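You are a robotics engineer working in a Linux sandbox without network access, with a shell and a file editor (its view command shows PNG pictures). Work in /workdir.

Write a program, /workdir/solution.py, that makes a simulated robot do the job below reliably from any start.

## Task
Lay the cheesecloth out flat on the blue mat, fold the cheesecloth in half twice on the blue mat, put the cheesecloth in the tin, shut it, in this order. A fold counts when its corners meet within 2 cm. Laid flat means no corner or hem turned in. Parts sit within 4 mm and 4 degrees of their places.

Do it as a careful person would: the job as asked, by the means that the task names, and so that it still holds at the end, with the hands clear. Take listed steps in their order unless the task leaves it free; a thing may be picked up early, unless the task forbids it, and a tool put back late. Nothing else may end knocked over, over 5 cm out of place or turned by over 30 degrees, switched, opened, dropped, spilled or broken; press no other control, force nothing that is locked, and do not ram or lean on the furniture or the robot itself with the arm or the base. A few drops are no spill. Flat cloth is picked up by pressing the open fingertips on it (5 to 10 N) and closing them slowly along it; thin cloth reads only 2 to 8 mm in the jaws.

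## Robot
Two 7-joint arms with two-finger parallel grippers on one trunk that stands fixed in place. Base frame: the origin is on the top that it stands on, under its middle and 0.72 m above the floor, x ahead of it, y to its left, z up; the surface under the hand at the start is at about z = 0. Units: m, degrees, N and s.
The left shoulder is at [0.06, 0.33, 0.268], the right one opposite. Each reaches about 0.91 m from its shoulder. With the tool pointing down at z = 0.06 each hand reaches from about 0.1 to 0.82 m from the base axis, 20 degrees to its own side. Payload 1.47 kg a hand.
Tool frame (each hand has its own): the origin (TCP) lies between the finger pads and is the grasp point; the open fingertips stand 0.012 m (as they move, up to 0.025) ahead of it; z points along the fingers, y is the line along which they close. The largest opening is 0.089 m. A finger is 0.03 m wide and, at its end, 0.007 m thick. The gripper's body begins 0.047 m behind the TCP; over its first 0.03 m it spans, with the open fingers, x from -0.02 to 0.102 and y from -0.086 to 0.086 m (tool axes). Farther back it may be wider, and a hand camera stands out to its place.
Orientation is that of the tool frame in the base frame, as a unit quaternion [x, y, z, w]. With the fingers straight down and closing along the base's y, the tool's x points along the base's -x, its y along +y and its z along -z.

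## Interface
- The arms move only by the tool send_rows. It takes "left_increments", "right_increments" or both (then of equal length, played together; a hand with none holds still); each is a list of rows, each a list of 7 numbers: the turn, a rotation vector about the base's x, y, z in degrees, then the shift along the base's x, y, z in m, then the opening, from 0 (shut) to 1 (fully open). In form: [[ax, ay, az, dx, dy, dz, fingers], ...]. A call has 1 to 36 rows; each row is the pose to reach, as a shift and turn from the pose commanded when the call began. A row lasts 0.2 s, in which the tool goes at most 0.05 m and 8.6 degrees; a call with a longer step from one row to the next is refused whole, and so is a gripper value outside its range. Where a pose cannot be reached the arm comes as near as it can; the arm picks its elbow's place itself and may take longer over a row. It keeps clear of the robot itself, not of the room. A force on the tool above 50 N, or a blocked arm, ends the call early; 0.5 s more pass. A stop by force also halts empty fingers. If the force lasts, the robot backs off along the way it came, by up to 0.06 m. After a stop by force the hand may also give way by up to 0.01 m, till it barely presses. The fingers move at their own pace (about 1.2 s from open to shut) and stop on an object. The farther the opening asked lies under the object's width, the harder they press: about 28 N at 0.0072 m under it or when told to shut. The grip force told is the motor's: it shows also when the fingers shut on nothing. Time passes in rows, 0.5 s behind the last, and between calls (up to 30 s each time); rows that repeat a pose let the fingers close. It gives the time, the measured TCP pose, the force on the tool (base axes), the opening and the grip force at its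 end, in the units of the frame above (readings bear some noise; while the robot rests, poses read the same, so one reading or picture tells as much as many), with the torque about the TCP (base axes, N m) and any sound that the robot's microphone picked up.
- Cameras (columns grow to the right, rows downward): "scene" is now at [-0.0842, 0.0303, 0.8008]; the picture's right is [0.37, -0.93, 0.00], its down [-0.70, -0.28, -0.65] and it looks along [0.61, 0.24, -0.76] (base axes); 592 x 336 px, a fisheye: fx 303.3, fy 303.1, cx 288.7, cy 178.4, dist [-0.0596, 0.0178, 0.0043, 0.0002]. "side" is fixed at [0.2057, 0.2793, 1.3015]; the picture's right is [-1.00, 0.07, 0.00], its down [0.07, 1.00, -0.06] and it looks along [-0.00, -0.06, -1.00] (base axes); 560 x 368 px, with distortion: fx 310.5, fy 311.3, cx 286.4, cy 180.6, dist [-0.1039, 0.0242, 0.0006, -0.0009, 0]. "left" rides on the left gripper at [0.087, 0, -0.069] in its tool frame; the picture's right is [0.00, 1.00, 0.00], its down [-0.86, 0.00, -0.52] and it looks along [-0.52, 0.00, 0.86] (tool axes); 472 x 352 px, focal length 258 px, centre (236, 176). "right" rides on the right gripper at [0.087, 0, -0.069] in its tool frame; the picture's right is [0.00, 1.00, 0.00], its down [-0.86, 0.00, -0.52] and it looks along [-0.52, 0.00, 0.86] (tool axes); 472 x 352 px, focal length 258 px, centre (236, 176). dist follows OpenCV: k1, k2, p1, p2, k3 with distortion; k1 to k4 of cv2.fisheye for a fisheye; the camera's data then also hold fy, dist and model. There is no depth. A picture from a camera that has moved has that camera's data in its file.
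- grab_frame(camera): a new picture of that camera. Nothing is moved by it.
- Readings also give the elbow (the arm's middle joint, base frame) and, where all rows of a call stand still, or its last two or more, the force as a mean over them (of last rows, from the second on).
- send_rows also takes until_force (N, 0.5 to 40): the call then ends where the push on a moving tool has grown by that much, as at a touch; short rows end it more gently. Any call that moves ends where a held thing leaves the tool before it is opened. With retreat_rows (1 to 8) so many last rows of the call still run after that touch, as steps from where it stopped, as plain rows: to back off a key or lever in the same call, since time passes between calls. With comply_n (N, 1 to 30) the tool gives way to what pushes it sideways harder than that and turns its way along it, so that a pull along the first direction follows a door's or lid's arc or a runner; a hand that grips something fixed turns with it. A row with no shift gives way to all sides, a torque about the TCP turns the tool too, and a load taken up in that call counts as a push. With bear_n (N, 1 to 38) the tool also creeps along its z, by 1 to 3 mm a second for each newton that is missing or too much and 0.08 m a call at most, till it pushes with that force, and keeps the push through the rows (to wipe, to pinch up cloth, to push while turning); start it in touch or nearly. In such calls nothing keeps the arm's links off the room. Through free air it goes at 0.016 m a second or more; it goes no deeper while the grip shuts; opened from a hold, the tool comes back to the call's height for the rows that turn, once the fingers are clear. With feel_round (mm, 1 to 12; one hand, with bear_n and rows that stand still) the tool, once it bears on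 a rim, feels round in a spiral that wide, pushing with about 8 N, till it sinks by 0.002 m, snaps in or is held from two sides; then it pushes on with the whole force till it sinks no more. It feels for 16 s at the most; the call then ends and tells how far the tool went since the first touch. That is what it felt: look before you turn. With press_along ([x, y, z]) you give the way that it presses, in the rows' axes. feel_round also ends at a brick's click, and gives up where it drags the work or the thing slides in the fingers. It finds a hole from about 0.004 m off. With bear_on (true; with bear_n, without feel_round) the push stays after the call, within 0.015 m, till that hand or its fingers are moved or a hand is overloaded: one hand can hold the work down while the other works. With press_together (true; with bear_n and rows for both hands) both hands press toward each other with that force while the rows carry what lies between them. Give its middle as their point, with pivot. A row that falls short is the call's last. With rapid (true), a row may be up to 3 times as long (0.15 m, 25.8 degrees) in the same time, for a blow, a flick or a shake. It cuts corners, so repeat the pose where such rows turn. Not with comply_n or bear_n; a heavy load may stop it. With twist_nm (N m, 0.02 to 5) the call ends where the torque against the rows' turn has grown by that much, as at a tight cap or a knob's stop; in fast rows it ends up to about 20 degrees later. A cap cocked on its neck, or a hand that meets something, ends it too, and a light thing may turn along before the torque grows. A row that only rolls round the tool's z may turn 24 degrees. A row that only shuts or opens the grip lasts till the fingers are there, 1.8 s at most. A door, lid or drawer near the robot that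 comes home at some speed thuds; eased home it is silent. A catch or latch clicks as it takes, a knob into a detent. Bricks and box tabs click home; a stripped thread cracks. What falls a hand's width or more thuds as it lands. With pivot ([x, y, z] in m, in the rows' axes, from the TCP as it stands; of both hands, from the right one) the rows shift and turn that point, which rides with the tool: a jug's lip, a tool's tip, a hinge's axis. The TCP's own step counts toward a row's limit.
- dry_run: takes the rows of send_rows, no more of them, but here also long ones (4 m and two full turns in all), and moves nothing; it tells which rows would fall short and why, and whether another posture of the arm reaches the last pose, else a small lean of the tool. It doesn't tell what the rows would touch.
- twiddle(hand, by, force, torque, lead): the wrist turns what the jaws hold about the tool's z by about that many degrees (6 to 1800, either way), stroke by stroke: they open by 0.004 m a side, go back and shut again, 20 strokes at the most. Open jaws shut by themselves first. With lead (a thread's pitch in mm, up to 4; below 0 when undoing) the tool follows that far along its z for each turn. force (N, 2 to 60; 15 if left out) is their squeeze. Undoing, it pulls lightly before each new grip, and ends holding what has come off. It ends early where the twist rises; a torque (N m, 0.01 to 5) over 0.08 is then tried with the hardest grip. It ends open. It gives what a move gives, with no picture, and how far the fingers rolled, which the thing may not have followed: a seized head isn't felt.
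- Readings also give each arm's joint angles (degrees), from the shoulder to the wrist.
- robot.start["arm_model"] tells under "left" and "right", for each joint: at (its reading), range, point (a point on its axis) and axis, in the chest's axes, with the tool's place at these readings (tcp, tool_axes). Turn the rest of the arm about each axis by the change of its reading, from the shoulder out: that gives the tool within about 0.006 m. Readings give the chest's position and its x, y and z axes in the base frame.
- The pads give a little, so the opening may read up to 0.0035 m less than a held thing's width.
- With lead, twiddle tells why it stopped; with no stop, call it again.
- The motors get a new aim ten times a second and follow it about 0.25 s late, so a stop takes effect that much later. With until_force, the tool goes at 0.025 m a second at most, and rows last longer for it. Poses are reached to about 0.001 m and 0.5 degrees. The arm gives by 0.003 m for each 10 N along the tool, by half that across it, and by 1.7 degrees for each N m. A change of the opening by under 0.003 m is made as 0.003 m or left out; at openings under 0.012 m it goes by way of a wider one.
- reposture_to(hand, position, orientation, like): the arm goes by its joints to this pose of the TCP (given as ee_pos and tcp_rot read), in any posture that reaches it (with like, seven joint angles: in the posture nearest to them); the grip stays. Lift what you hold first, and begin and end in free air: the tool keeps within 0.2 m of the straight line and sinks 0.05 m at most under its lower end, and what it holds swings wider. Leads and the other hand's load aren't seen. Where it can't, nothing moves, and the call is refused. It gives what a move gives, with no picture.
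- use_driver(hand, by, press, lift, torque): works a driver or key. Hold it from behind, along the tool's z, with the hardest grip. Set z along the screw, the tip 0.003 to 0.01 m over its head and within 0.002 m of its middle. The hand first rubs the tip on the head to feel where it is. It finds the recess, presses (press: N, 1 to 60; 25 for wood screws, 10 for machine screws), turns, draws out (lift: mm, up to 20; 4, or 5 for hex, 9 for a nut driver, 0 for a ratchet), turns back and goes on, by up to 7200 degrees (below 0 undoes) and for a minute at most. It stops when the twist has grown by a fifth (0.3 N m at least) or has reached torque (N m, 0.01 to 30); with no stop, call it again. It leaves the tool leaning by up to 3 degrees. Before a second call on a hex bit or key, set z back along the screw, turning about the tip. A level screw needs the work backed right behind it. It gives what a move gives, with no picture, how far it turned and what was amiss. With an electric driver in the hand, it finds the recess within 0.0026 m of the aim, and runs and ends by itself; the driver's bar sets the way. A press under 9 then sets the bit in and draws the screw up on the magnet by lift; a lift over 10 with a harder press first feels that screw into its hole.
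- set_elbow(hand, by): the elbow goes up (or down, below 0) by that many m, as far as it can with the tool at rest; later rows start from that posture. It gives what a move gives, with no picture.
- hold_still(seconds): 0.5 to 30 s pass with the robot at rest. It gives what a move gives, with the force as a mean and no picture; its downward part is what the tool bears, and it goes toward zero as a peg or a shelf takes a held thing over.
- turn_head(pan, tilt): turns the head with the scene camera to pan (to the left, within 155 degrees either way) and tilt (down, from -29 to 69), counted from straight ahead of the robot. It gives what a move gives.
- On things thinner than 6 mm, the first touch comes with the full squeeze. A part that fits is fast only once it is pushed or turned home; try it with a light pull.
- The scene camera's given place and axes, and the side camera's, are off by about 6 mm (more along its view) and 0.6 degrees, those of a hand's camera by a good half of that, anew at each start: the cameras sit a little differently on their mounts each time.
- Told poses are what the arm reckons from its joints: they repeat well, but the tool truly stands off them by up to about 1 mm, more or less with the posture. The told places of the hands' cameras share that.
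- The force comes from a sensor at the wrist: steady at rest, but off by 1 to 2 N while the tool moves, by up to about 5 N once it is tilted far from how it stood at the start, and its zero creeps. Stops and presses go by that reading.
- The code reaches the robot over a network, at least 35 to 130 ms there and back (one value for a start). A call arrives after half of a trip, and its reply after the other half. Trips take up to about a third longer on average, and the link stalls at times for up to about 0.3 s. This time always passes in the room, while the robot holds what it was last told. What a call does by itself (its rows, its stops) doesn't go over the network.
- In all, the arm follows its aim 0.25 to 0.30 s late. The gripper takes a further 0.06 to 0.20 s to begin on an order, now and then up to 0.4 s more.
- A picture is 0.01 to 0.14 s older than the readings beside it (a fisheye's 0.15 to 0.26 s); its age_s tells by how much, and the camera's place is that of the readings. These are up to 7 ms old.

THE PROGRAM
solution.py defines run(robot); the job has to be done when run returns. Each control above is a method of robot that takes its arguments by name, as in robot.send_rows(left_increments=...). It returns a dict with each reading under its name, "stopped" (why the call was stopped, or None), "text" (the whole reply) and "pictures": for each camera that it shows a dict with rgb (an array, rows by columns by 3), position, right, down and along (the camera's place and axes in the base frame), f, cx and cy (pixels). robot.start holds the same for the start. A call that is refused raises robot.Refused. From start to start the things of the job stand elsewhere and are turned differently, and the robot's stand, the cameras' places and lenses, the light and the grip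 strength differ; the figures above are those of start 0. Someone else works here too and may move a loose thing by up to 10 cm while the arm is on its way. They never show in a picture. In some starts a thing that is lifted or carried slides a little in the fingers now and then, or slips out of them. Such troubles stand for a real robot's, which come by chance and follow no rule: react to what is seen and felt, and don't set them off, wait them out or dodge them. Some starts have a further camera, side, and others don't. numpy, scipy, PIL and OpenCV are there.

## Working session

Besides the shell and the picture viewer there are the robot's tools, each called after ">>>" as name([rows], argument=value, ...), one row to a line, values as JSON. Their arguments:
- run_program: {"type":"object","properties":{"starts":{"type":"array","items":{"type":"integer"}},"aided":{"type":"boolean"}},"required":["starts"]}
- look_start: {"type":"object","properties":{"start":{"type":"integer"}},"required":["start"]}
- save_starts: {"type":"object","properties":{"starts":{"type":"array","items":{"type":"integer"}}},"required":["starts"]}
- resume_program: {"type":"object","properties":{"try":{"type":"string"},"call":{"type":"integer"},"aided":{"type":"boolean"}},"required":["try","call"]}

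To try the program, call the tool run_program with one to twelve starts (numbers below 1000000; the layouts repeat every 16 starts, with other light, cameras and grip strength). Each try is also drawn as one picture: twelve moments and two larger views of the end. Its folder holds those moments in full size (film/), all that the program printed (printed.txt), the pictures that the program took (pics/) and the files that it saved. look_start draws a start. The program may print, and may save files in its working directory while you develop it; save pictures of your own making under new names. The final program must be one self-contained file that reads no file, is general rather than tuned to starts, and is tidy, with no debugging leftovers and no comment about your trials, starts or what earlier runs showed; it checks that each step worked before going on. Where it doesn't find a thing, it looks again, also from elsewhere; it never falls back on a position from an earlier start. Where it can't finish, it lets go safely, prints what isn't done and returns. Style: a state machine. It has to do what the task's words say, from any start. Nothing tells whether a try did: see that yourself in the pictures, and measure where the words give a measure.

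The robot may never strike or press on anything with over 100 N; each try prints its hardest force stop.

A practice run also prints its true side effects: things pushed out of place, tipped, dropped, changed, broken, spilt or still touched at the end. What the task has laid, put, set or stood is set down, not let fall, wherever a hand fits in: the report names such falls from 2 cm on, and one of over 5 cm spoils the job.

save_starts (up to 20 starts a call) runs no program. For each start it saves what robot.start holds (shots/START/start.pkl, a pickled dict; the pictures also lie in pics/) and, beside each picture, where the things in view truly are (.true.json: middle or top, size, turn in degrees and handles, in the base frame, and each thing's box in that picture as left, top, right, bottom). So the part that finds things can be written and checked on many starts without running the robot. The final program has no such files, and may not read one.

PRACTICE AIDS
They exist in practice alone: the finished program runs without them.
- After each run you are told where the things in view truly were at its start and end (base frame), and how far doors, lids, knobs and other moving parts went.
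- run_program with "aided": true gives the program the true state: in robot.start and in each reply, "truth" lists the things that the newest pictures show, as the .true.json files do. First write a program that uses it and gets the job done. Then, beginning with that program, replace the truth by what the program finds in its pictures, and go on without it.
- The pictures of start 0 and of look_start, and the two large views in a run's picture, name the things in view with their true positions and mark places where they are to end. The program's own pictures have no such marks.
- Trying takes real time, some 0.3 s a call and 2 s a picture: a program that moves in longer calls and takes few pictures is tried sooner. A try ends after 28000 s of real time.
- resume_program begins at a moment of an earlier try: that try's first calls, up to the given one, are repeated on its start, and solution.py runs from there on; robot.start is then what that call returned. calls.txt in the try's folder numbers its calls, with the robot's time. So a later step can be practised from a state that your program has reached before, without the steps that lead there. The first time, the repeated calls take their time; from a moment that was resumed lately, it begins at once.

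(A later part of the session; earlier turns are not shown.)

View /workdir/pics/m1.png

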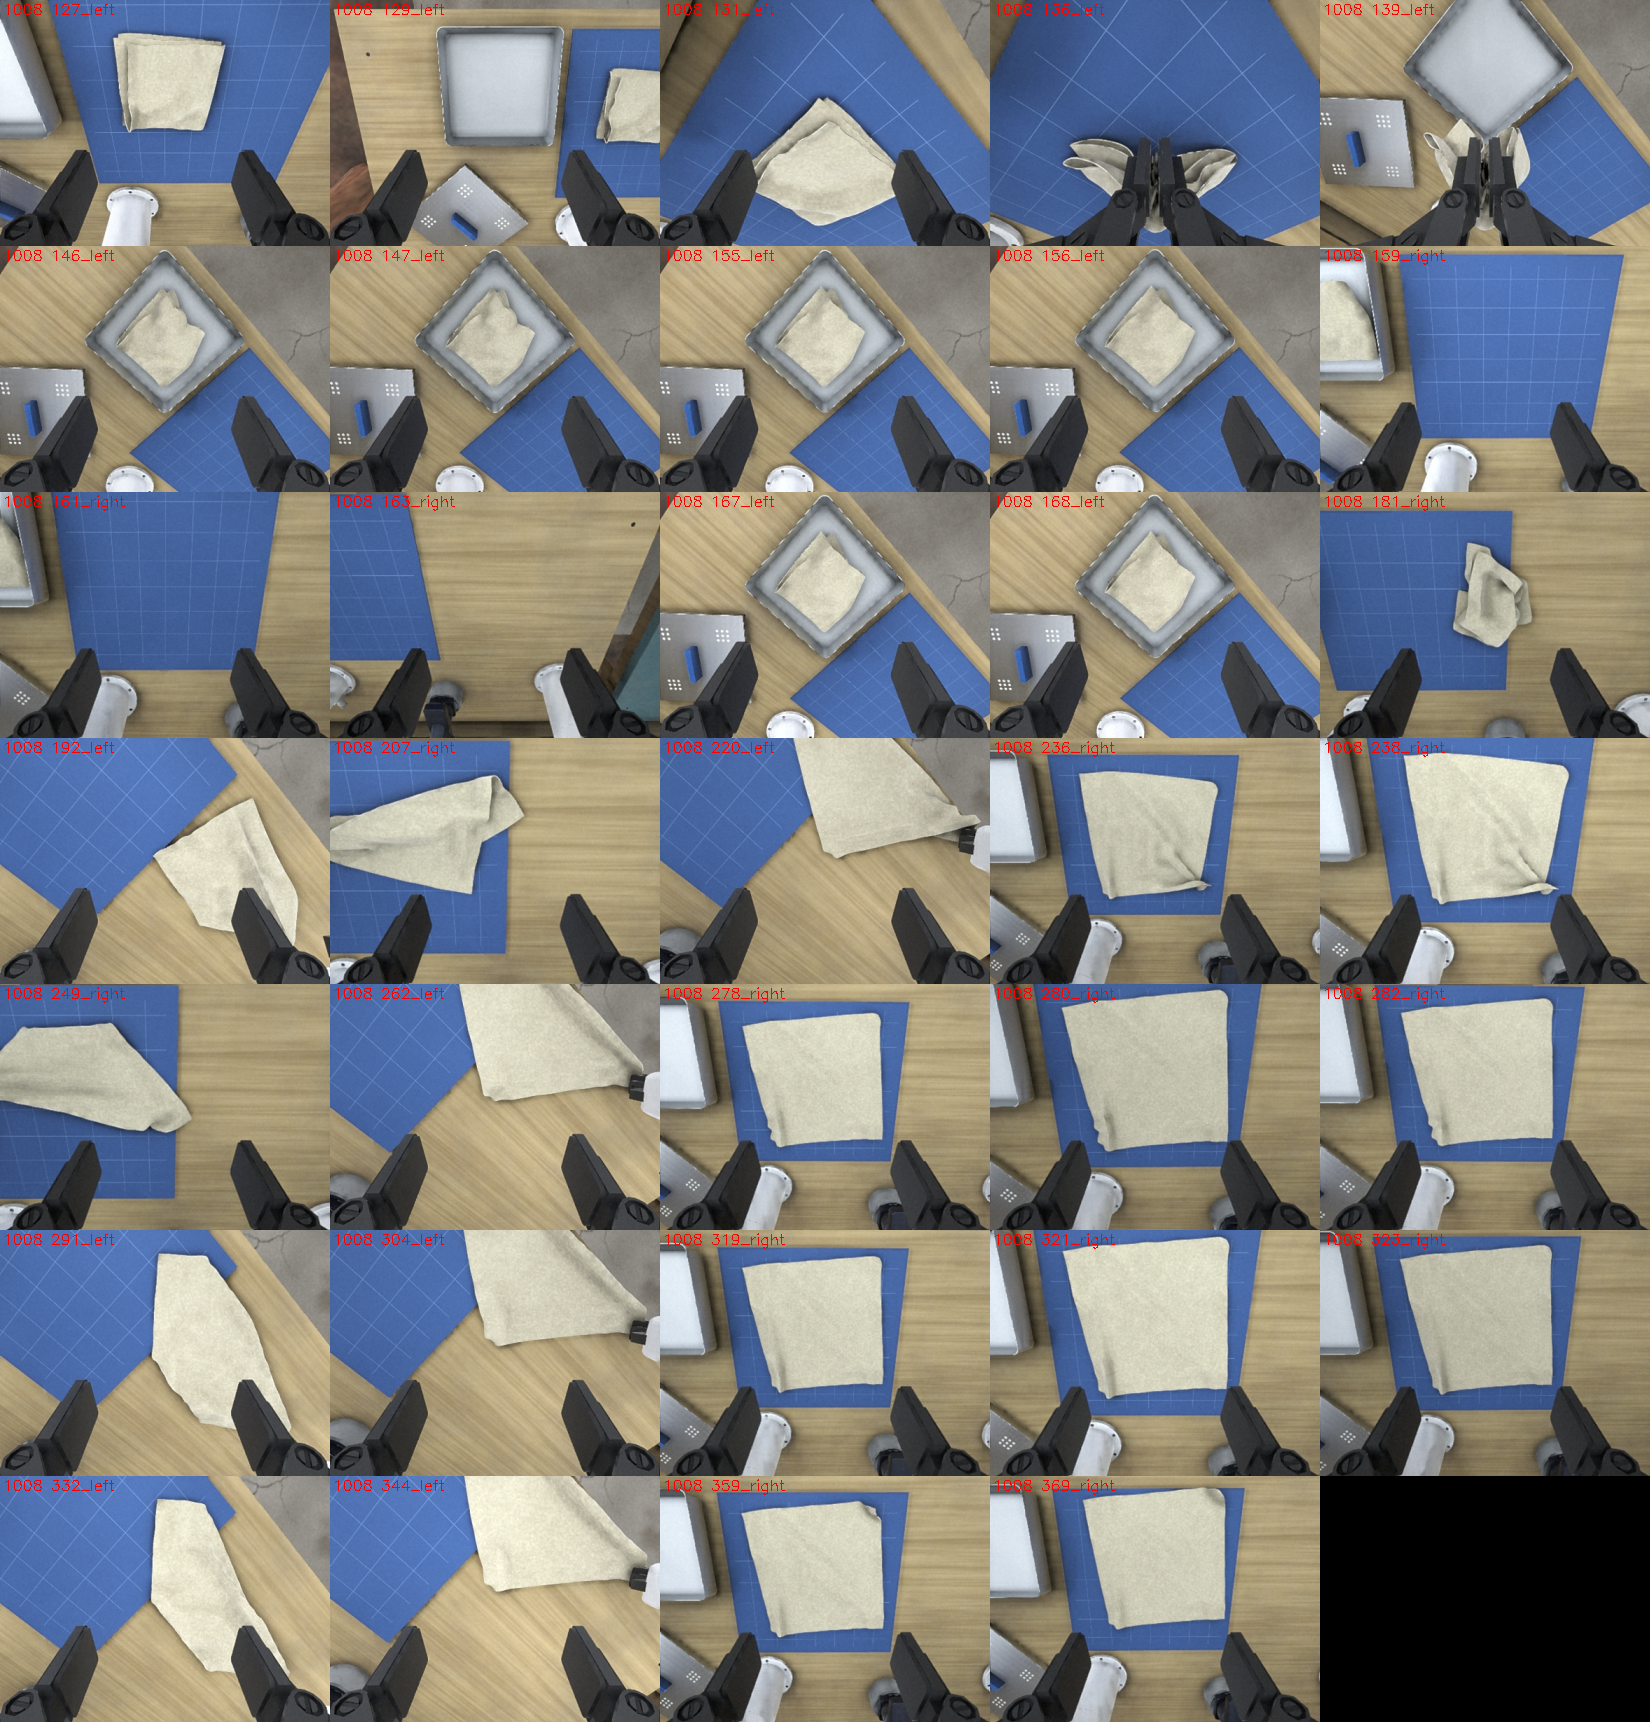

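View /workdir/pics/m2.png

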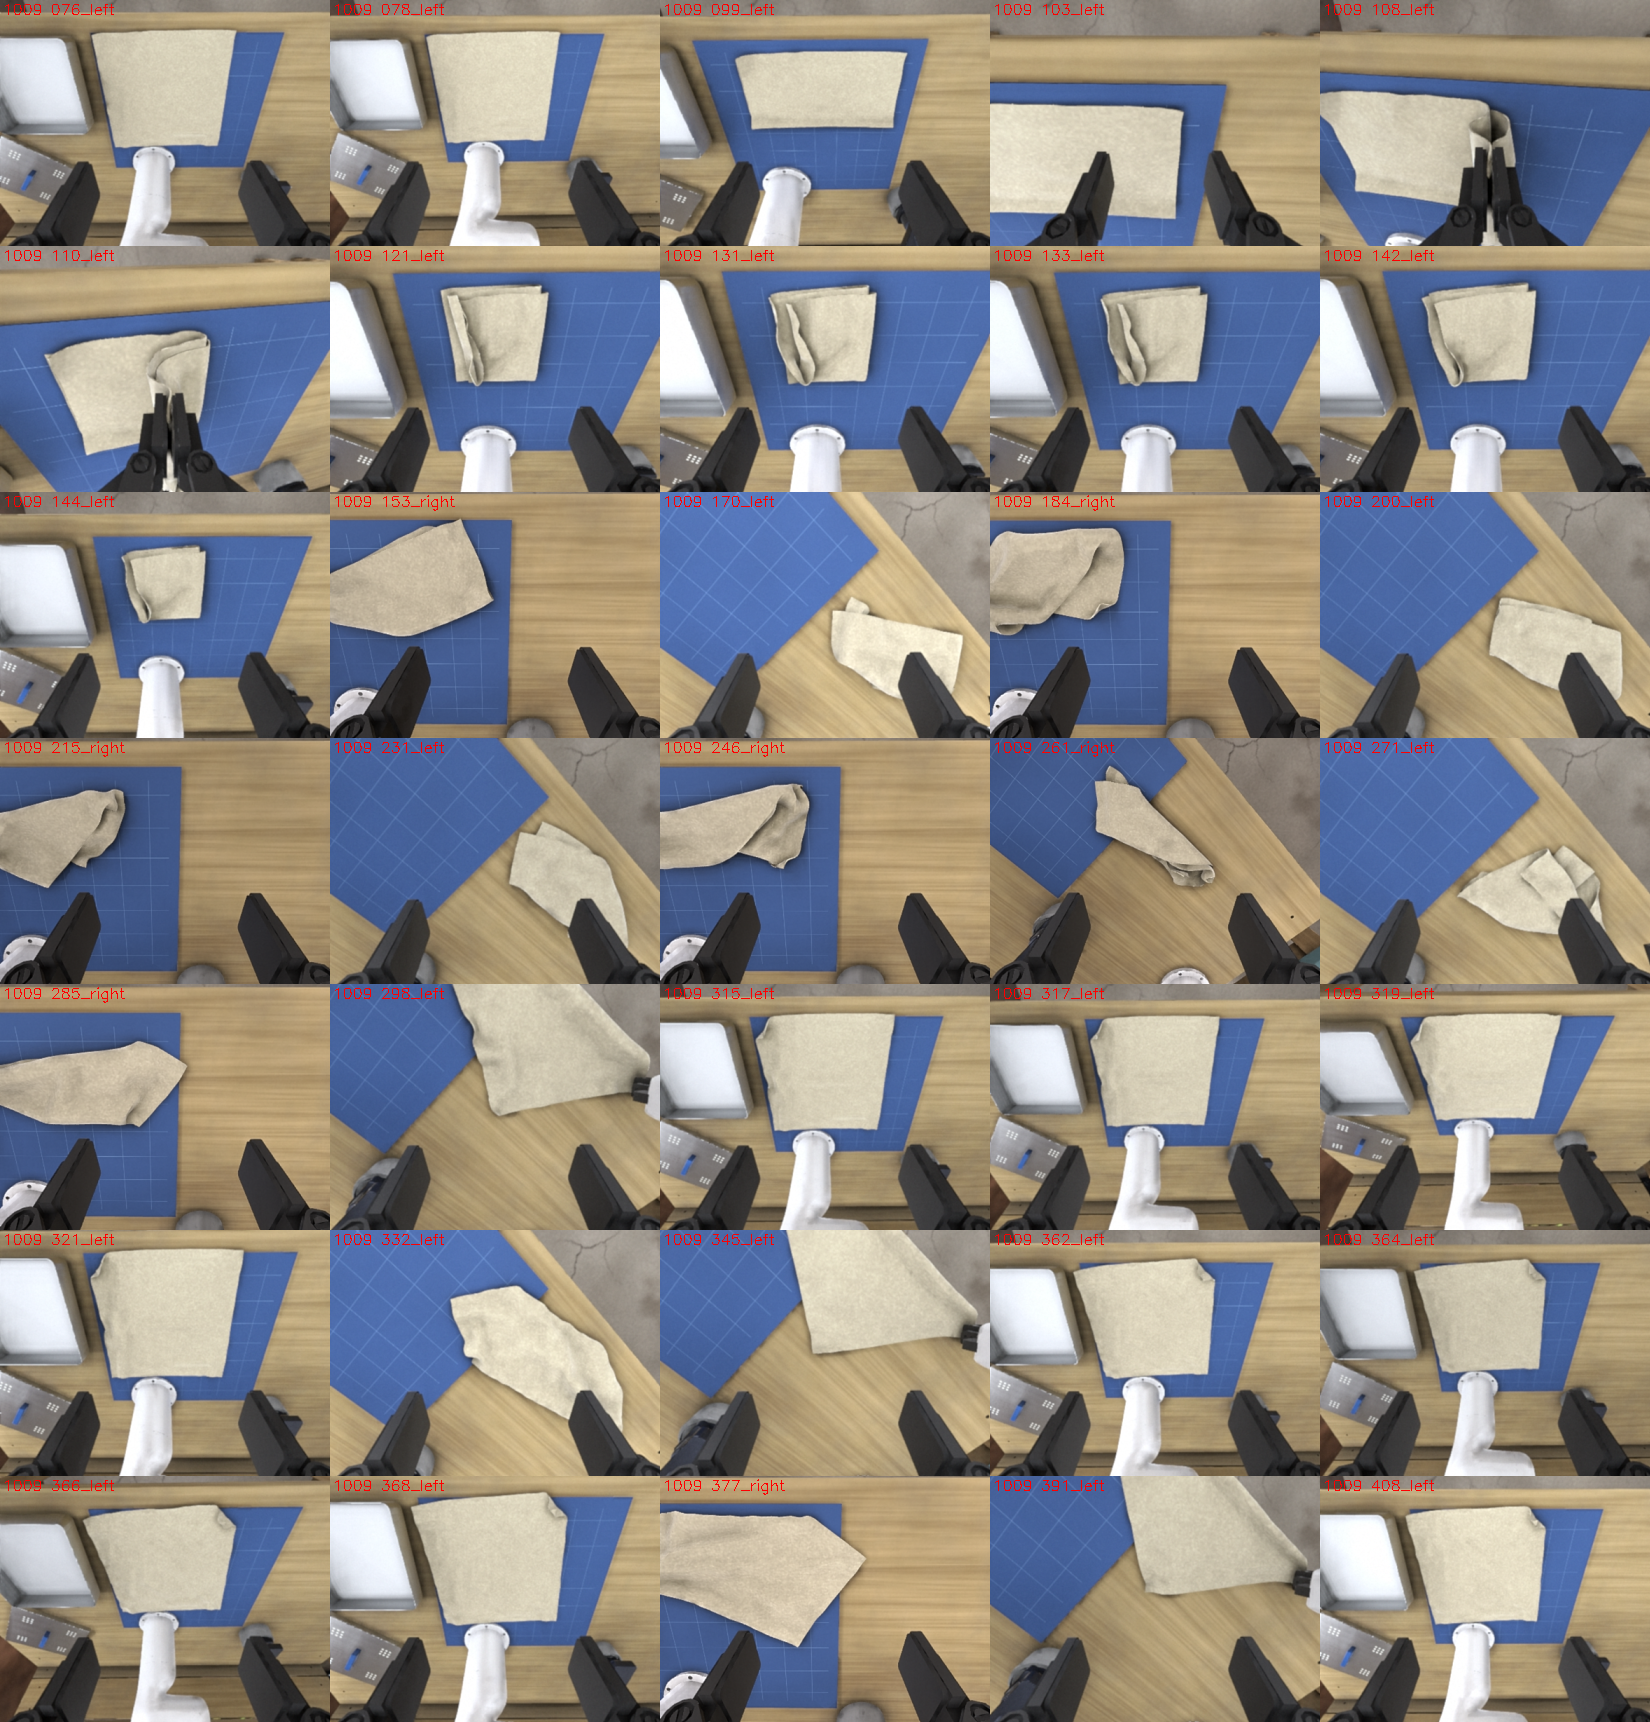

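View /workdir/pics/m3.png

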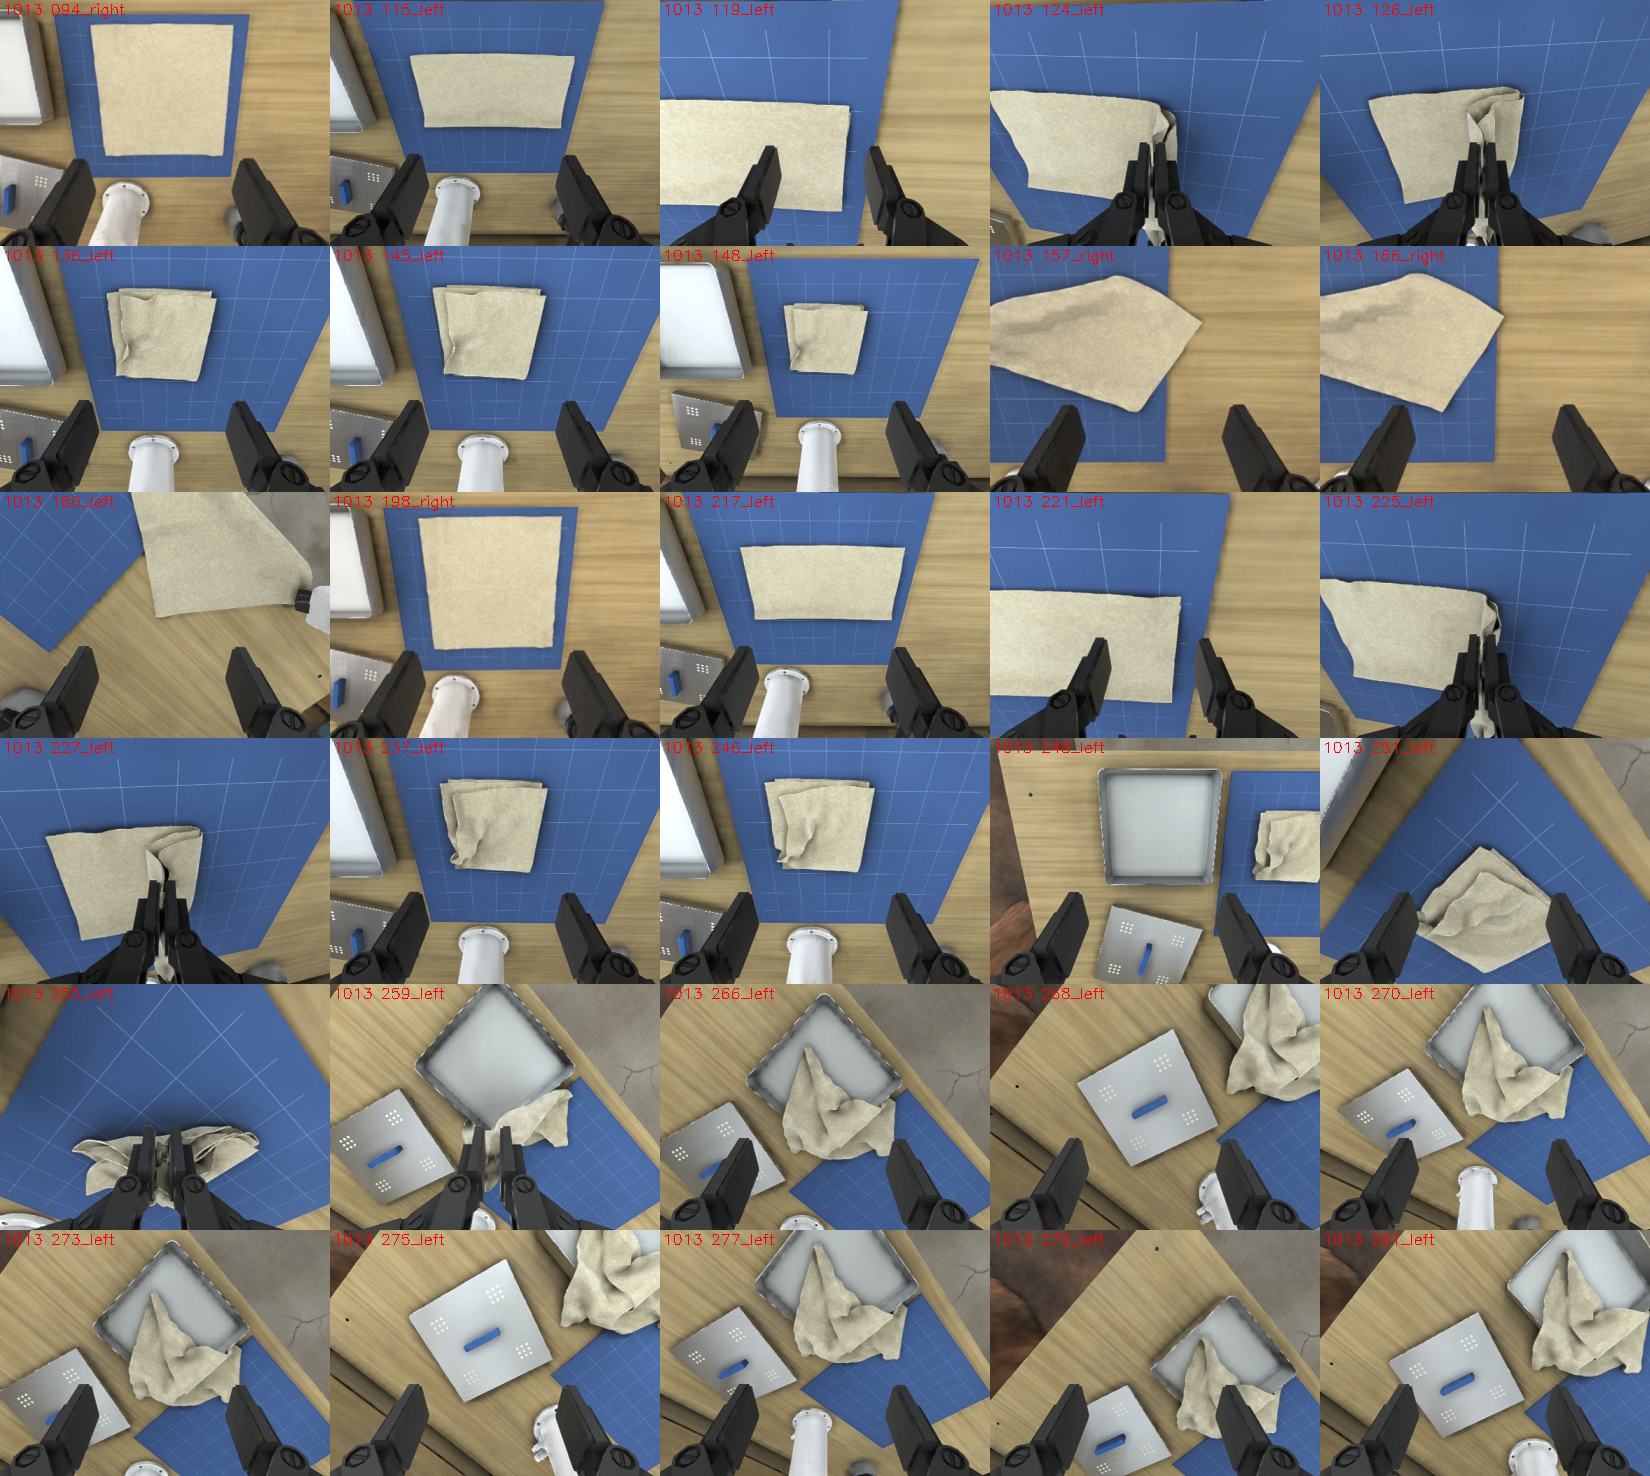

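```bash
cd /workdir && cat src/c_see.py; cat runs/056_start1008/pics/127_left.json; cat dev/mock.py | head -60
```

```text
# ---------------------------------------------------------------- seeing

CLOTH_BLUE, METAL_BLUE = 0.2, 0.36          # how much bluer than the wood they are


def project(camera, points):
    """Where points of the base frame fall in the picture of a hand's camera."""
    offset = np.asarray(points, float) - camera['position']
    depth = np.maximum(offset @ camera['along'], 1e-6)
    return np.stack([camera['cx'] - 0.5 + camera['f'] * (offset @ camera['right']) / depth,
                     camera['cy'] - 0.5 + camera['f'] * (offset @ camera['down']) / depth], -1)


def on_level(camera, pixels, level):
    """Where the rays through pixels meet a level."""
    rays = np.c_[(pixels + 0.5 - [camera['cx'], camera['cy']]) / camera['f'], np.ones(len(pixels))] \
        @ np.array([camera['right'], camera['down'], camera['along']])
    eye = np.asarray(camera['position'])
    return eye[:2] + rays[:, :2] * ((level - eye[2]) / rays[:, 2])[:, None]


def remounted(camera, error):
    """The camera's data, corrected by a shift and a turn in its own axes."""
    axes = np.array([camera['right'], camera['down'], camera['along']]).T
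    right, down, along = (axes @ Rotation.from_rotvec(error[3:]).as_matrix()).T
    return {**camera, 'position': camera['position'] + axes @ error[:3], 'right': right, 'down': down, 'along': along}


def blueness(rgb):
    """A measure of hue that shade does not change: least on wood, more on cloth and metal, most on the mat."""
    logs = np.log(cv2.GaussianBlur(rgb.astype(np.float32), (0, 0), 0.7) + 4)
    return logs[..., 2] - 0.5 * (logs[..., 0] + logs[..., 1])


def disc(radius):
    return cv2.getStructuringElement(cv2.MORPH_ELLIPSE, (2 * radius + 1, 2 * radius + 1))


def opened(mask, radius):
    return cv2.morphologyEx(mask.astype(np.uint8), cv2.MORPH_OPEN, disc(radius)) > 0


def grown(mask, radius):
    return cv2.dilate(mask.astype(np.uint8), disc(radius)) > 0


def largest(mask):
    labels, count = ndimage.label(mask)
    return labels == 1 + np.bincount(labels.ravel())[1:].argmax() if count else mask


def unhidden(camera):
    """The pixels that show neither the hand's own fingers nor the feet of the arms and the head."""
    value = camera['rgb'].max(2)
    free = np.zeros(value.shape, np.uint8)
    free[2:-2, 2:-2] = 1
    dark = value < 0.42 * np.percentile(value, 75)
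    dark[:205] = False
    labels, _ = ndimage.label(opened(dark, 2))
    free[grown(np.isin(labels, np.setdiff1d(labels[-12:], [0])), 4)] = 0
    ring = np.array([unit(a) for a in range(0, 360, 20)])
    posts = [(SHOULDER[h], radius, top) for h in HANDS for radius, top in ((0.066, 0.012), (0.05, 0.2))]
    for middle, radius, top in posts + [(np.array([-0.01, 0.0]), 0.075, 0.12)]:
        points = np.array([[*(middle + radius * d), z] for d in ring for z in (0, top)])
        points = points[(points - camera['position']) @ camera['along'] > 0.02]
        if len(points) > 2:
            cv2.fillConvexPoly(free, cv2.convexHull(project(camera, points).round().astype(np.int32)), 0)
    return free


class TopView:
    """A picture redrawn as from straight above on one level, in cells of 1 mm: rows run along x, columns along y.
    Its blueness is counted from that of the wood."""
    CELL = 0.001

    def __init__(self, camera, wood, level, low, high, edge_x=np.inf):
        self.origin = np.array(low, float)
        self.x, self.y = np.meshgrid(*(np.arange(a, b, self.CELL) for a, b in zip(low, high)), indexing='ij')
        self.pixels = project(camera, np.stack([self.x, self.y, np.full_like(self.x, level)], -1)).astype(np.float32)
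        eye = camera['position']
        on_table = eye[0] + (self.x - eye[0]) * eye[2] / (eye[2] - level) < edge_x
        self.seen = (self.warp(unhidden(camera).astype(np.float32)) > 0.99) & on_table
        blue = blueness(camera['rgb']) - wood
        glaring_cloth = (camera['rgb'][..., 0] > 244) & (blue < min(METAL_BLUE, -wood) - 0.03)
        self.blue = self.warp(np.where(glaring_cloth, np.minimum(blue, CLOTH_BLUE), blue))
        self.white = self.warp(camera['rgb'].min(2)) > 235
        self.light = self.warp(np.log(cv2.GaussianBlur(camera['rgb'].astype(np.float32).mean(2), (0, 0), 0.8) + 4))

    def offsets(self, place, yaw):
        """How far each cell lies from a place, along a heading and to the left of it."""
        return [(self.x - place[0]) * way[0] + (self.y - place[1]) * way[1] for way in (unit(yaw), unit(yaw + 90))]

    def warp(self, image):
        return cv2.remap(image, self.pixels[..., 0], self.pixels[..., 1], cv2.INTER_LINEAR)

    def place(self, cells):
        return self.origin + np.asarray(cells, float)[..., ::-1] * self.CELL

    def cell(self, places):
        return ((np.asarray(places) - self.origin) / self.CELL)[..., ::-1]

    def sample(self, image, places):
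        cells = self.cell(places)
        return ndimage.map_coordinates(image.astype(np.float32), [cells[..., 1], cells[..., 0]], order=1)

    def outline(self, mask):
        """The edge of a mask as points 1 mm apart, anticlockwise."""
        contours = cv2.findContours(mask.astype(np.uint8), cv2.RETR_EXTERNAL, cv2.CHAIN_APPROX_NONE)[0]
        points = ndimage.gaussian_filter1d(self.place(max(contours, key=len)[:, 0]), 1.2, axis=0, mode='wrap')
        if cross(points, np.roll(points, -1, 0)).sum() < 0:
            points = points[::-1]
        points = np.vstack([points, points[:1]])
        along = np.r_[0, np.cumsum(np.linalg.norm(np.diff(points, axis=0), axis=1))]
        steps = np.arange(0, along[-1], self.CELL)
        return np.stack([np.interp(steps, along, points[:, k]) for k in (0, 1)], 1)


@dataclass
class Box:
    """A rectangle seen from above; its length runs along its yaw."""
    middle: np.ndarray
    yaw: float
    length: float
    width: float
    top: float = 0.0

    def corner_toward(self, way):
        axes = unit(self.yaw) * self.length / 2, unit(self.yaw + 90) * self.width / 2
        return self.middle + sum(axis * np.sign(axis @ way) for axis in axes)


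def blobs(view, mask):
    """The smallest box round each part of a mask."""
    for contour in cv2.findContours(mask.astype(np.uint8), cv2.RETR_EXTERNAL, cv2.CHAIN_APPROX_SIMPLE)[0]:
        a, b, c, _ = view.place(cv2.boxPoints(cv2.minAreaRect(contour)))
        short, long = sorted((b - a, c - b), key=length)
        yield Box((a + c) / 2, heading(long), length(long), length(short))


def fit_line(points):
    middle = points.mean(0)
    way = np.linalg.svd(points - middle, full_matrices=False)[2][0]
    return middle, way if way @ (points[-1] - points[0]) > 0 else -way


def meet(a, b):
    return a[0] + a[1] * cross(b[0] - a[0], b[1]) / cross(a[1], b[1])


@dataclass
class Corner:
    """A corner of the cloth's outline. Its hems run from the tip; the second lies anticlockwise of the first."""
    tip: np.ndarray
    hems: tuple
    runs: tuple = (0.0, 0.0)        # how far each hem stays straight
    score: float = 0.0              # near 1 for a true corner that lies flat, less for the end of a fold

    @property
    def angle(self):
        return math.degrees(math.atan2(cross(*self.hems), self.hems[0] @ self.hems[1]))

    @property
    def out(self):
        return -direction(self.hems[0] + self.hems[1])


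def straight_run(points):
    """How many of the points lie on a line from the first on."""
    count = 10
    while count < len(points):
        middle, way = fit_line(points[:count + 2])
        if np.abs(cross(points[:count + 2] - middle, way)).max() > 0.0012 + 0.00002 * count:
            break
        count += 2 + count // 20
    return count


class Cloth:
    """The cloth in one view: its outline and the corners of that."""

    def __init__(self, view, mask):
        self.view, self.mask, self.edge = view, mask, view.outline(mask)
        self.area = mask.sum() * view.CELL ** 2
        self.middle = np.array([view.x[mask].mean(), view.y[mask].mean()])
        self.in_sight = view.sample(ndimage.distance_transform_edt(view.seen) * view.CELL, self.edge) > 0.005
        self.corners = sorted(self.find_corners(), key=lambda corner: -corner.score)

    @classmethod
    def find(cls, view, bluest=0.45):
        """The largest patch of the cloth's hue; bluest is where it ends against a bluer ground."""
        core = largest(opened((view.blue > 0.13) & (view.blue < 0.255) & view.seen, 4))
        if core.sum() < 2500:
            return None
        labels, _ = ndimage.label(opened((view.blue > 0.10) & (view.blue < bluest) & view.seen, 2) & grown(core, 12))
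        return cls(view, ndimage.binary_fill_holes(labels == np.bincount(labels[core]).argmax()))

    def box(self):
        return max(blobs(self.view, self.mask), key=lambda box: box.length)

    def crease(self, from_x=0.0):
        """The length of the longest dark line well inside the outline: the edge of a layer that lies awry."""
        light = self.view.light
        dip = cv2.medianBlur(((light - 3) * 80).clip(0, 255).astype(np.uint8), 21) / 80 + 3 - light
        inner = (ndimage.distance_transform_edt(self.mask & self.view.seen) * self.view.CELL > 0.024) & (self.view.x > from_x)
        return max((line.length for line in blobs(self.view, grown((dip > 0.07) & inner, 1))), default=0.0)

    def bluntest(self):
        """The corner of the box that the outline stays farthest from: the outline's nearest point, and the step from that to the corner."""
        box = self.box()
        corners = [box.corner_toward(unit(box.yaw + turn)) for turn in range(45, 360, 90)]
        nearest = [self.edge[np.linalg.norm(self.edge - corner, axis=1).argmin()] for corner in corners]
        return max(((point, corner - point) for point, corner in zip(nearest, corners)), key=lambda pair: length(pair[1]))

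    def rim(self, place, out):
        """Where the outline ends, going out along the line through a place."""
        ahead = self.edge[np.abs(cross(self.edge - place, out)) < 0.015]
        if not len(ahead):
            raise Setback('the cloth is not where it was')
        return place + out * ((ahead - place) @ out).max()

    def by_corner(self, place, end, side, inset):
        """On the end of the cloth that is at a place, the point that far in from one side."""
        return self.rim(self.rim(place - 0.03 * end, side) - inset * side, end)

    def neck(self, out, width):
        """Going in from the cloth's tip in a direction, the middle of the line on which it has grown that wide."""
        along, across = self.edge @ out, cross(out, self.edge)
        for depth in along.max() - np.arange(0.02, 0.062, 0.001):
            if np.ptp(across[along > depth - 0.001]) > width:
                break
        return out * depth + unit(heading(out) + 90) * (across[along > depth].min() + across[along > depth].max()) / 2

    def tip_toward(self, way):
        return self.edge[np.argmax(self.edge @ way)]

    def find_corners(self):
        edge, count = self.edge, len(self.edge)
        before, after = edge - np.roll(edge, 9, 0), np.roll(edge, -9, 0) - edge
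        bend = np.degrees(np.arctan2(cross(before, after), (before * after).sum(1)))
        for i in np.flatnonzero((bend > 38) & (bend == ndimage.maximum_filter1d(bend, 19, mode='wrap')) & self.in_sight):
            sides = [edge[(i + sign * np.arange(4, min(420, count // 2))) % count] for sign in (1, -1)]
            runs = [straight_run(side) for side in sides]
            lines = [fit_line(side[:min(run, 36)]) for side, run in zip(sides, runs)]
            corner = Corner(edge[i], (lines[0][1], lines[1][1]), tuple((run + 4) * 0.001 for run in runs))
            if 25 < corner.angle < 140:
                corner.tip = meet(*lines)
                blunt = np.linalg.norm(edge - corner.tip, axis=1).min()
                corner.score = min(1, min(corner.runs) / 0.035) \
                    * math.exp(-((corner.angle - 90) / 18) ** 2 - (max(0, blunt - 0.0025) / 0.002) ** 2)
                yield corner

    def corner_toward(self, way, reach=0.025):
        """The best corner at the cloth's far end in a direction; where there is none, one made up at that end."""
        end = self.tip_toward(way)
        there = [c for c in self.corners if (end - c.tip) @ way < reach and c.score > 0.08]
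        return there[0] if there else Corner(end, (unit(heading(way) + 135), unit(heading(way) - 135)))


def mat_rim(camera):
    """The pixels, to a fraction, at which the mat borders on the table, and the blueness of that wood."""
    blue, free = blueness(camera['rgb']), unhidden(camera) > 0
    core = largest(opened((blue > 0.28) & free, 2))
    around = grown(core, 10) & ~grown(core, 6) & free
    if core.sum() < 4000 or not around.any():
        return np.zeros((0, 2)), 0.0
    wood = float(np.median(blue[around & (blue < np.percentile(blue[around], 15) + 0.09)]))
    mat = ndimage.binary_fill_holes((blue > (wood + np.median(blue[core])) / 2) & grown(core, 3))
    bare = (np.abs(blue - wood) < 0.1) & free
    rim = mat & grown(~mat, 1) & ~grown(opened(~(bare | grown(mat, 4)), 1) | ~free, 6)
    contrast = cv2.GaussianBlur(camera['rgb'][..., 2].astype(np.float32) - camera['rgb'][..., 0], (0, 0), 1.0)
    sides = [cv2.blur(contrast * m, (17, 17))[rim] / cv2.blur(m.astype(np.float32), (17, 17))[rim].clip(1e-3)
             for m in (~grown(~mat, 3), bare & ~grown(mat, 3))]
    slope = np.stack(np.gradient(contrast)[::-1], -1)[rim]
    steps = ((sides[0] + sides[1]) / 2 - contrast[rim]) / (slope ** 2).sum(1).clip(1.0)
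    return np.argwhere(rim)[:, ::-1] + slope * steps[:, None], wood


def fit_mat(sightings, low, high):
    """From the mat's rim as one camera saw it from several sides: the mat's extent and the error of that camera's mount."""
    def misses(x):
        found = [x[4:] / MOUNT_PLAY]
        for camera, pixels in sightings:
            true = remounted(camera, x[4:])
            gaps = []
            for side in range(4):
                facing = (true['position'][side % 2] - x[side]) * (1 if side > 1 else -1) > 0
                gaps.append(on_level(true, pixels[::3], 0.0 if facing else MAT_TOP)[:, side % 2] - x[side])
            found.append(np.take_along_axis(np.array(gaps), np.abs(gaps).argmin(0)[None], 0)[0] / 0.002)
        return np.concatenate(found)

    x = optimize.least_squares(misses, np.r_[low, high, np.zeros(6)], loss='cauchy', f_scale=2, x_scale=0.003).x
    return x[:2], x[2:4], x[4:]


def fit_metal(view, guess):
    """Fits a square to the outline of a metal thing against the wood or the mat; None unless most of its sides show."""
    square = guess
    for reach in (0.02, 0.007):
        offsets, points, sides = np.arange(reach, -reach, -0.0005), [], []
        for side in range(4):
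            out, along = unit(square.yaw + 90 * side), unit(square.yaw + 90 * side + 90)
            for share in np.linspace(-0.42, 0.42, 25):
                line = square.middle + along * square.length * share + out * (square.length / 2 + offsets[:, None])
                blue, seen = view.sample(view.blue, line), view.sample(view.seen, line) > 0.99
                metal, ground = (blue > 0.15) & (blue < 0.75), (blue < 0.08) | (blue > 0.9)
                steps = np.flatnonzero(ground[:-12] & ~metal[6:-6] & metal[7:-5] & metal[12:]) + 6
                steps = [i for i in steps if seen[i - 6:i + 6].all()]
                if steps:
                    points.append(line[min(steps, key=lambda i: abs(offsets[i]))])
                    sides.append(side)
        if (np.bincount(sides, minlength=4) >= 6).sum() < 3:
            return None
        points, sides = np.array(points), np.array(sides)

        def misses(x):
            angles = np.radians(x[2] + 90 * sides)
            return ((points - x[:2]) * np.c_[np.cos(angles), np.sin(angles)]).sum(1) - x[3] / 2

        fit = optimize.least_squares(misses, [*square.middle, square.yaw, square.length], loss='cauchy', f_scale=0.001,
                                     x_scale=[1, 1, 500, 1])
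        square = Box(fit.x[:2], fit.x[2], fit.x[3], fit.x[3])
    return square if (np.abs(fit.fun) < 0.002).sum() > 40 else None


class Scene:
    """Finds the things of the job with the hands' cameras."""

    def __init__(self, body):
        self.body = body
        self.mount = {hand: np.zeros(6) for hand in HANDS}
        self.wood = {}
        self.mat_low = self.mat_high = self.edge_x = None

    def camera(self, hand):
        return remounted(self.body.picture(hand), self.mount[hand])

    def look(self, hand, point, height, yaws=None):
        self.body.go(hand, self.body.view_pose(hand, np.asarray(point, float), height, yaws))
        return self.camera(hand)

    def find_mat(self):
        for point in ((0.32, 0.15), (0.35, 0.28), (0.35, -0.05), (0.22, 0.12)):
            camera = self.look('right', point, 0.45, [-180, -135])
            rim, wood = mat_rim(camera)
            if len(rim) > 100:
                low, high = np.percentile(on_level(camera, rim, MAT_TOP), [1, 99], axis=0)
                if (high - low).min() > CLOTH_SIDE:
                    self.mat_low, self.mat_high = low, high
                    return camera, rim, wood
        raise Setback('the mat is not in sight')

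    def calibrate(self, hand, first=None):
        """Looks at the mat from several sides, which tells how the camera truly sits on its hand."""
        self.mount[hand] = np.zeros(6)
        if first is None:
            camera = self.look(hand, (self.mat_low + self.mat_high) / 2 + [0.06, 0], 0.42, [-180])
            first = camera, *mat_rim(camera)
        sightings, self.wood[hand] = [first[:2]], first[2]
        corner = np.array([self.mat_high[0], self.mat_low[1]])
        for offset, yaw in (((-0.04, 0.03), -100), ((-0.02, 0.11), -180), ((-0.04, 0.03), -260)):
            camera = self.look(hand, corner + offset, 0.21, [yaw])
            sightings.append((camera, mat_rim(camera)[0]))
        if min(len(rim) for _, rim in sightings) < 60:
            raise Setback('the rim of the mat is not in sight')
        low, high, error = fit_mat(sightings, self.mat_low, self.mat_high)
        if np.abs(error / MOUNT_PLAY).max() > 5:
            raise Setback('the pictures of the mat do not agree')
        self.mount[hand], self.mat_low, self.mat_high = error, low, high

    def find_table_edge(self, camera):
        view = TopView(camera, self.wood['right'], 0.0, [self.mat_high[0] + 0.008, self.mat_low[1]], self.mat_high + [0.1, 0])
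        wooden = ((np.abs(view.blue) < 0.1) & view.seen).sum(1) > 0.5 * view.seen.sum(1)
        first = np.argmax(wooden)
        self.edge_x = view.x[first + np.argmin(np.r_[wooden[first:-1], False]), 0]

    def view(self, hand, camera, level, low, high):
        return TopView(camera, self.wood[hand], level, low, high, self.edge_x - 0.002)

    def mat_view(self, hand, camera, low, high):
        """A view on the cloth's level. What is overexposed on the mat counts as cloth."""
        view = self.view(hand, camera, MAT_TOP + 0.001, low, high)
        view.blue[view.white & (view.y > self.mat_low[1]) & (view.y < self.mat_high[1])] = CLOTH_BLUE
        return view

    def cloth(self, hand, camera):
        """The cloth, if it shows on the mat or to the right of it."""
        return Cloth.find(self.mat_view(hand, camera, (0.0, self.mat_low[1] - 0.42), (self.edge_x, self.mat_high[1] + 0.03)))

    def cloth_in_tin(self, camera, tin):
        view = self.view('left', camera, 0.012, tin.middle - 0.16, tin.middle + 0.16)
        view.seen &= np.abs(view.offsets(tin.middle, tin.yaw)).max(0) < TIN_SIDE / 2 - 0.014
        return Cloth.find(view, 0.26)

    def cloth_beyond(self, camera, place, out):
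        """Whether cloth lies on the mat from a place outward."""
        view = self.mat_view('left', camera, place - 0.07, place + 0.07)
        along, across = view.offsets(place, heading(out))
        cloth = opened((view.blue > 0.1) & (view.blue < 0.3) & view.seen, 3)
        return (cloth & (along > 0) & (along < 0.06) & (np.abs(across) < 0.03)).sum() > 300

    def shelf_view(self, camera, level):
        """The table to the left of the mat."""
        return self.view('left', camera, level, (-0.25, self.mat_high[1] - 0.2), (self.edge_x, self.mat_high[1] + 0.55))

    def search(self, name, points, spot):
        """Looks over the points in turn till spot finds a thing, then measures it from straight above."""
        for point in points:
            for _ in range(3):
                try:
                    camera = self.look('left', point, 0.38, [-90, -135, -180, -45, -225])
                except Setback:
                    break
                rough, exact = spot(camera)
                if rough is None:
                    break
                if exact is not None and length(exact.middle - point) < 0.04:
                    return exact
                point = (exact or rough).middle
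        raise Setback(f'the {name} is not in sight')

    def spot_tin(self, camera):
        view = self.shelf_view(camera, TIN_RIM)
        metal = ndimage.binary_fill_holes((view.blue > 0.15) & view.seen)
        bars = [bar.middle for bar in self.bars(view)]
        boxes = [box for box in blobs(view, opened(metal & ~grown(view.blue > 0.55, 3), 6))
                 if 0.1 < box.width and box.length < 0.26 and all(length(bar - box.middle) > 0.1 for bar in bars)]
        if not boxes:
            return None, None
        rough = max(boxes, key=lambda box: box.width)
        return rough, self.measure_tin(view, rough)

    @staticmethod
    def measure_tin(view, rough):
        tin = fit_metal(view, Box(rough.middle, wrap(rough.yaw, 90), TIN_SIDE, TIN_SIDE))
        return tin if tin and abs(tin.length - TIN_SIDE) < 0.007 else None

    def follow_tin(self, camera, last):
        """The tin in a picture that shows it in part, sought from its last place outward."""
        view, steps = self.shelf_view(camera, TIN_RIM), np.arange(-4, 5) * 0.025
        for shift in sorted((np.array([x, y]) for x in steps for y in steps), key=length):
            tin = self.measure_tin(view, replace(last, middle=last.middle + shift))
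            if tin:
                return tin
        return None

    @staticmethod
    def bars(view):
        """Blue patches as small as the lid's handle."""
        return [box for box in blobs(view, opened((view.blue > 0.6) & view.seen, 2))
                if 0.06 < box.length < 0.11 and 0.008 < box.width < 0.04]

    def spot_lid(self, camera):
        """The lid, with its yaw along its handle; its height follows from how large it looks."""
        bars = self.bars(self.shelf_view(camera, LID_TOP + 0.012))
        if not bars:
            return None, None
        for level in (LID_TOP, LID_SHUT):
            bar = (self.bars(self.shelf_view(camera, level + 0.012)) or bars)[0]
            lid = fit_metal(self.shelf_view(camera, level), Box(bar.middle, bar.yaw, LID_SIDE, LID_SIDE))
            if lid:
                eye, scale = camera['position'], (LID_SIDE + 0.001) / lid.length
                top = eye[2] + (level - eye[2]) * scale
                if abs(top - level) < 0.02:
                    return bar, Box(eye[:2] + (lid.middle - eye[:2]) * scale, lid.yaw, LID_SIDE, LID_SIDE, top)
        return bars[0], None

    def beside_mat(self, *offsets):
        return [np.array([self.mat_high[0], self.mat_high[1]]) + offset for offset in offsets]

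    def find_tin(self, last=None):
        points = self.beside_mat((-0.12, 0.15), (-0.15, 0.3), (-0.3, 0.22))
        return self.search('tin', ([last.middle] if last else []) + points, self.spot_tin)

    def find_lid(self, last=None):
        points = self.beside_mat((-0.42, 0.22), (-0.3, 0.32), (-0.12, 0.15), (-0.1, 0.32), (-0.15, -0.05))
        return self.search('lid', ([last.middle] if last else []) + points, self.spot_lid)
{"position": [0.4713, 0.2503, 0.2795], "right": [-0.0024, -1.0, 0.0016], "down": [-0.8551, 0.0029, 0.5185], "along": [-0.5185, -0.0001, -0.8551], "f": 258.4, "cx": 236.0, "cy": 176.0, "age_s": 0.047}"""kinematic stand-in for the robot: draws rough pictures, checks that the program runs"""
import sys,pickle,os,numpy as np,glob,json,types,cv2
from scipy.spatial.transform import Rotation
src=open('/workdir/solution.py').read()
n=int(sys.argv[1]); os.makedirs(f'/tmp/mock/000_start{n}',exist_ok=True); os.chdir(f'/tmp/mock/000_start{n}')
for f in glob.glob('*'): os.remove(f)
mod=types.ModuleType('sol'); sys.modules['sol']=mod; G=mod.__dict__; exec(src,G)
T={}
for f in glob.glob(f'/workdir/shots/{n%16}/pics/*.true.json'):
    for t in json.load(open(f))['things']: T.setdefault(t['name'],{}).update(t)
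U=G['unit']; m=np.array(T['blue mat']['top'][:2]); far=m[0]+0.19
tin=m+[0.077,0.34]
LID={'c':np.array(T['tin lid']['centre'][:2]) if 'tin lid' in T else np.array([0.05,0.62]),'yaw':T.get('tin lid',{}).get('yaw',30),'top':0.018}
class R:
    class Refused(Exception): pass
    def __init__(s):
        s.start=pickle.load(open(f'/workdir/shots/{n%16}/start.pkl','rb')); s.start['truth']=[{'name':'cheesecloth','own_corners':[[*(tin+0.07),0.01]]*4,'centre':[0,0,0]}]
        s.now=dict(s.start); s.m={h:G['ArmModel'](h,s.start['arm_model'][h],np.array(s.start['chest position'])) for h in G['HANDS']}
    def rep(s,dt,stopped=None): s.now['time']+=dt; return {**s.now,'text':'','stopped':stopped,'pictures':{}}
    def set(s,h,p,r,like=None):
        P=types.SimpleNamespace(pos=p,rot=r); s.now[h+'_joint angles']=s.m[h].solve(like or s.now[h+'_joint angles'],P,8)[0].tolist()
        s.now[h+'_ee_pos']=p.tolist(); s.now[h+'_tcp_rot']=r.as_quat().tolist()
    def send_rows(s,**a):
        st=G['STATE'][0]; stopped=None
        for h in G['HANDS']:
            rows=a.get(h+'_increments')
            if not rows: continue
            if 'until_force' in a: rows=rows[:max(1,len(rows)*(1 if st=='lay' else 2)//3)]; stopped='touch'
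            assert len(rows)<=36; p0=np.array(s.now[h+'_ee_pos']); r0=Rotation.from_quat(s.now[h+'_tcp_rot']); last=(p0,r0)
            for row in rows:
                p,r=p0+row[3:6],Rotation.from_rotvec(row[:3],degrees=True)*r0
                assert np.linalg.norm(p-last[0])<=0.05 and np.degrees((r*last[1].inv()).magnitude())<=8.6 and 0<=row[6]<=1,row
                s.set(h,p,r); last=(p,r); s.now[h+'_finger_gap']=max(0.011 if st in('take_lid','shut') else 0.003,row[6]*0.0887)
            k=len(rows)
        return s.rep(k*0.2+0.6,stopped)
    def hold_still(s,seconds): return s.rep(seconds)
    def reposture_to(s,hand,position,orientation,like): s.set(hand,np.array(position),Rotation.from_quat(orientation),like); return s.rep(3)
    def grab_frame(s,camera):
        r=s.rep(0.1); job=G['JOB'][0]; st=G['STATE'][0]
        rot=Rotation.from_quat(s.now[camera+'_tcp_rot']); cam=dict(position=np.array(s.now[camera+'_ee_pos'])+rot.apply([0.087,0,-0.069]),right=rot.apply([0,1,0]),down=rot.apply([-0.856,0,-0.517]),along=rot.apply([-0.517,0,0.856]),f=258.4,cx=236,cy=176)
        v,u=np.mgrid[:352*2,:472*2]; px=np.c_[u.ravel(),v.ravel()]/2-0.25; img=np.zeros((len(px),3),np.uint8); img[:]=(120,120,125)
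        def poly(p,c,z=0.003):
            q=G['on_level'](cam,px,z); p=np.array(p); s_=np.array([G['cross'](b-a,q-a) for a,b in zip(p,np.roll(p,-1,0))])
            img[((s_>0).all(0)|(s_<0).all(0))]=c
        sq=np.array([[1,1],[-1,1],[-1,-1],[1,-1]]); rs=lambda c,y,a,b: c+(sq*[a,b])@np.array([U(y),U(y+90)])
        poly(rs([far+.03-1,0],0,1,2),(170,140,95),0); poly(m+sq*[0.19,0.2],(55,85,150))
        x=np.clip(far-0.12,0.32,0.38); A=np.array(T['cheesecloth']['own_corners'][3][:2]); d=G['heading'](A-T['cheesecloth']['centre'][:2])
        c=np.array([max(far-0.022-0.149,0.16+0.125),m[1]-0.025])
        shape={'take_trailing_corner':np.array([[x,-0.27],[x+0.09,0.0],[x,0.09],[x-0.09,0]]),
          'take_side_corner':np.array([[far,-0.21],[far,0.18],[far-0.21,-0.02]])}.get(st)
        if shape is None: shape=[np.array([A,A+0.11*U(d+135),A+0.2*U(d+160),A+0.22*U(d+180),A+0.2*U(d+200),A+0.11*U(d+225)]),c+sq*0.149,[min(far,.47)-.088,c[1]]+sq*[0.077,0.149],[min(far,.47)-.095,m[1]-0.08]+sq*0.076,0][min(job.stage,3)]
        intin=st in('settle','check_stowed','take_lid','shut','check_shut')
        if not intin and not (st in('fold_twice','stow') and s.now['left_finger_gap']<0.01 and (st=='stow' or job.stage==2)): poly(shape,(190,180,140),0.004)
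        poly(tin+sq*0.107,(175,178,185),0.05)
        if intin: poly(tin+sq*0.076,(190,180,140),0.014)
        L=LID if st!='check_shut' else {'c':tin,'yaw':90,'top':0.053}
        poly(rs(L['c'],L['yaw'],.112,.112),(175,178,185),L['top']); poly(rs(L['c'],L['yaw'],.04,.007),(30,70,160),L['top']+0.02)
        cam['rgb']=cv2.resize(img.reshape(704,944,3),(472,352),interpolation=cv2.INTER_AREA); r['pictures']={camera:cam}
        return r
G['run'](R())
```

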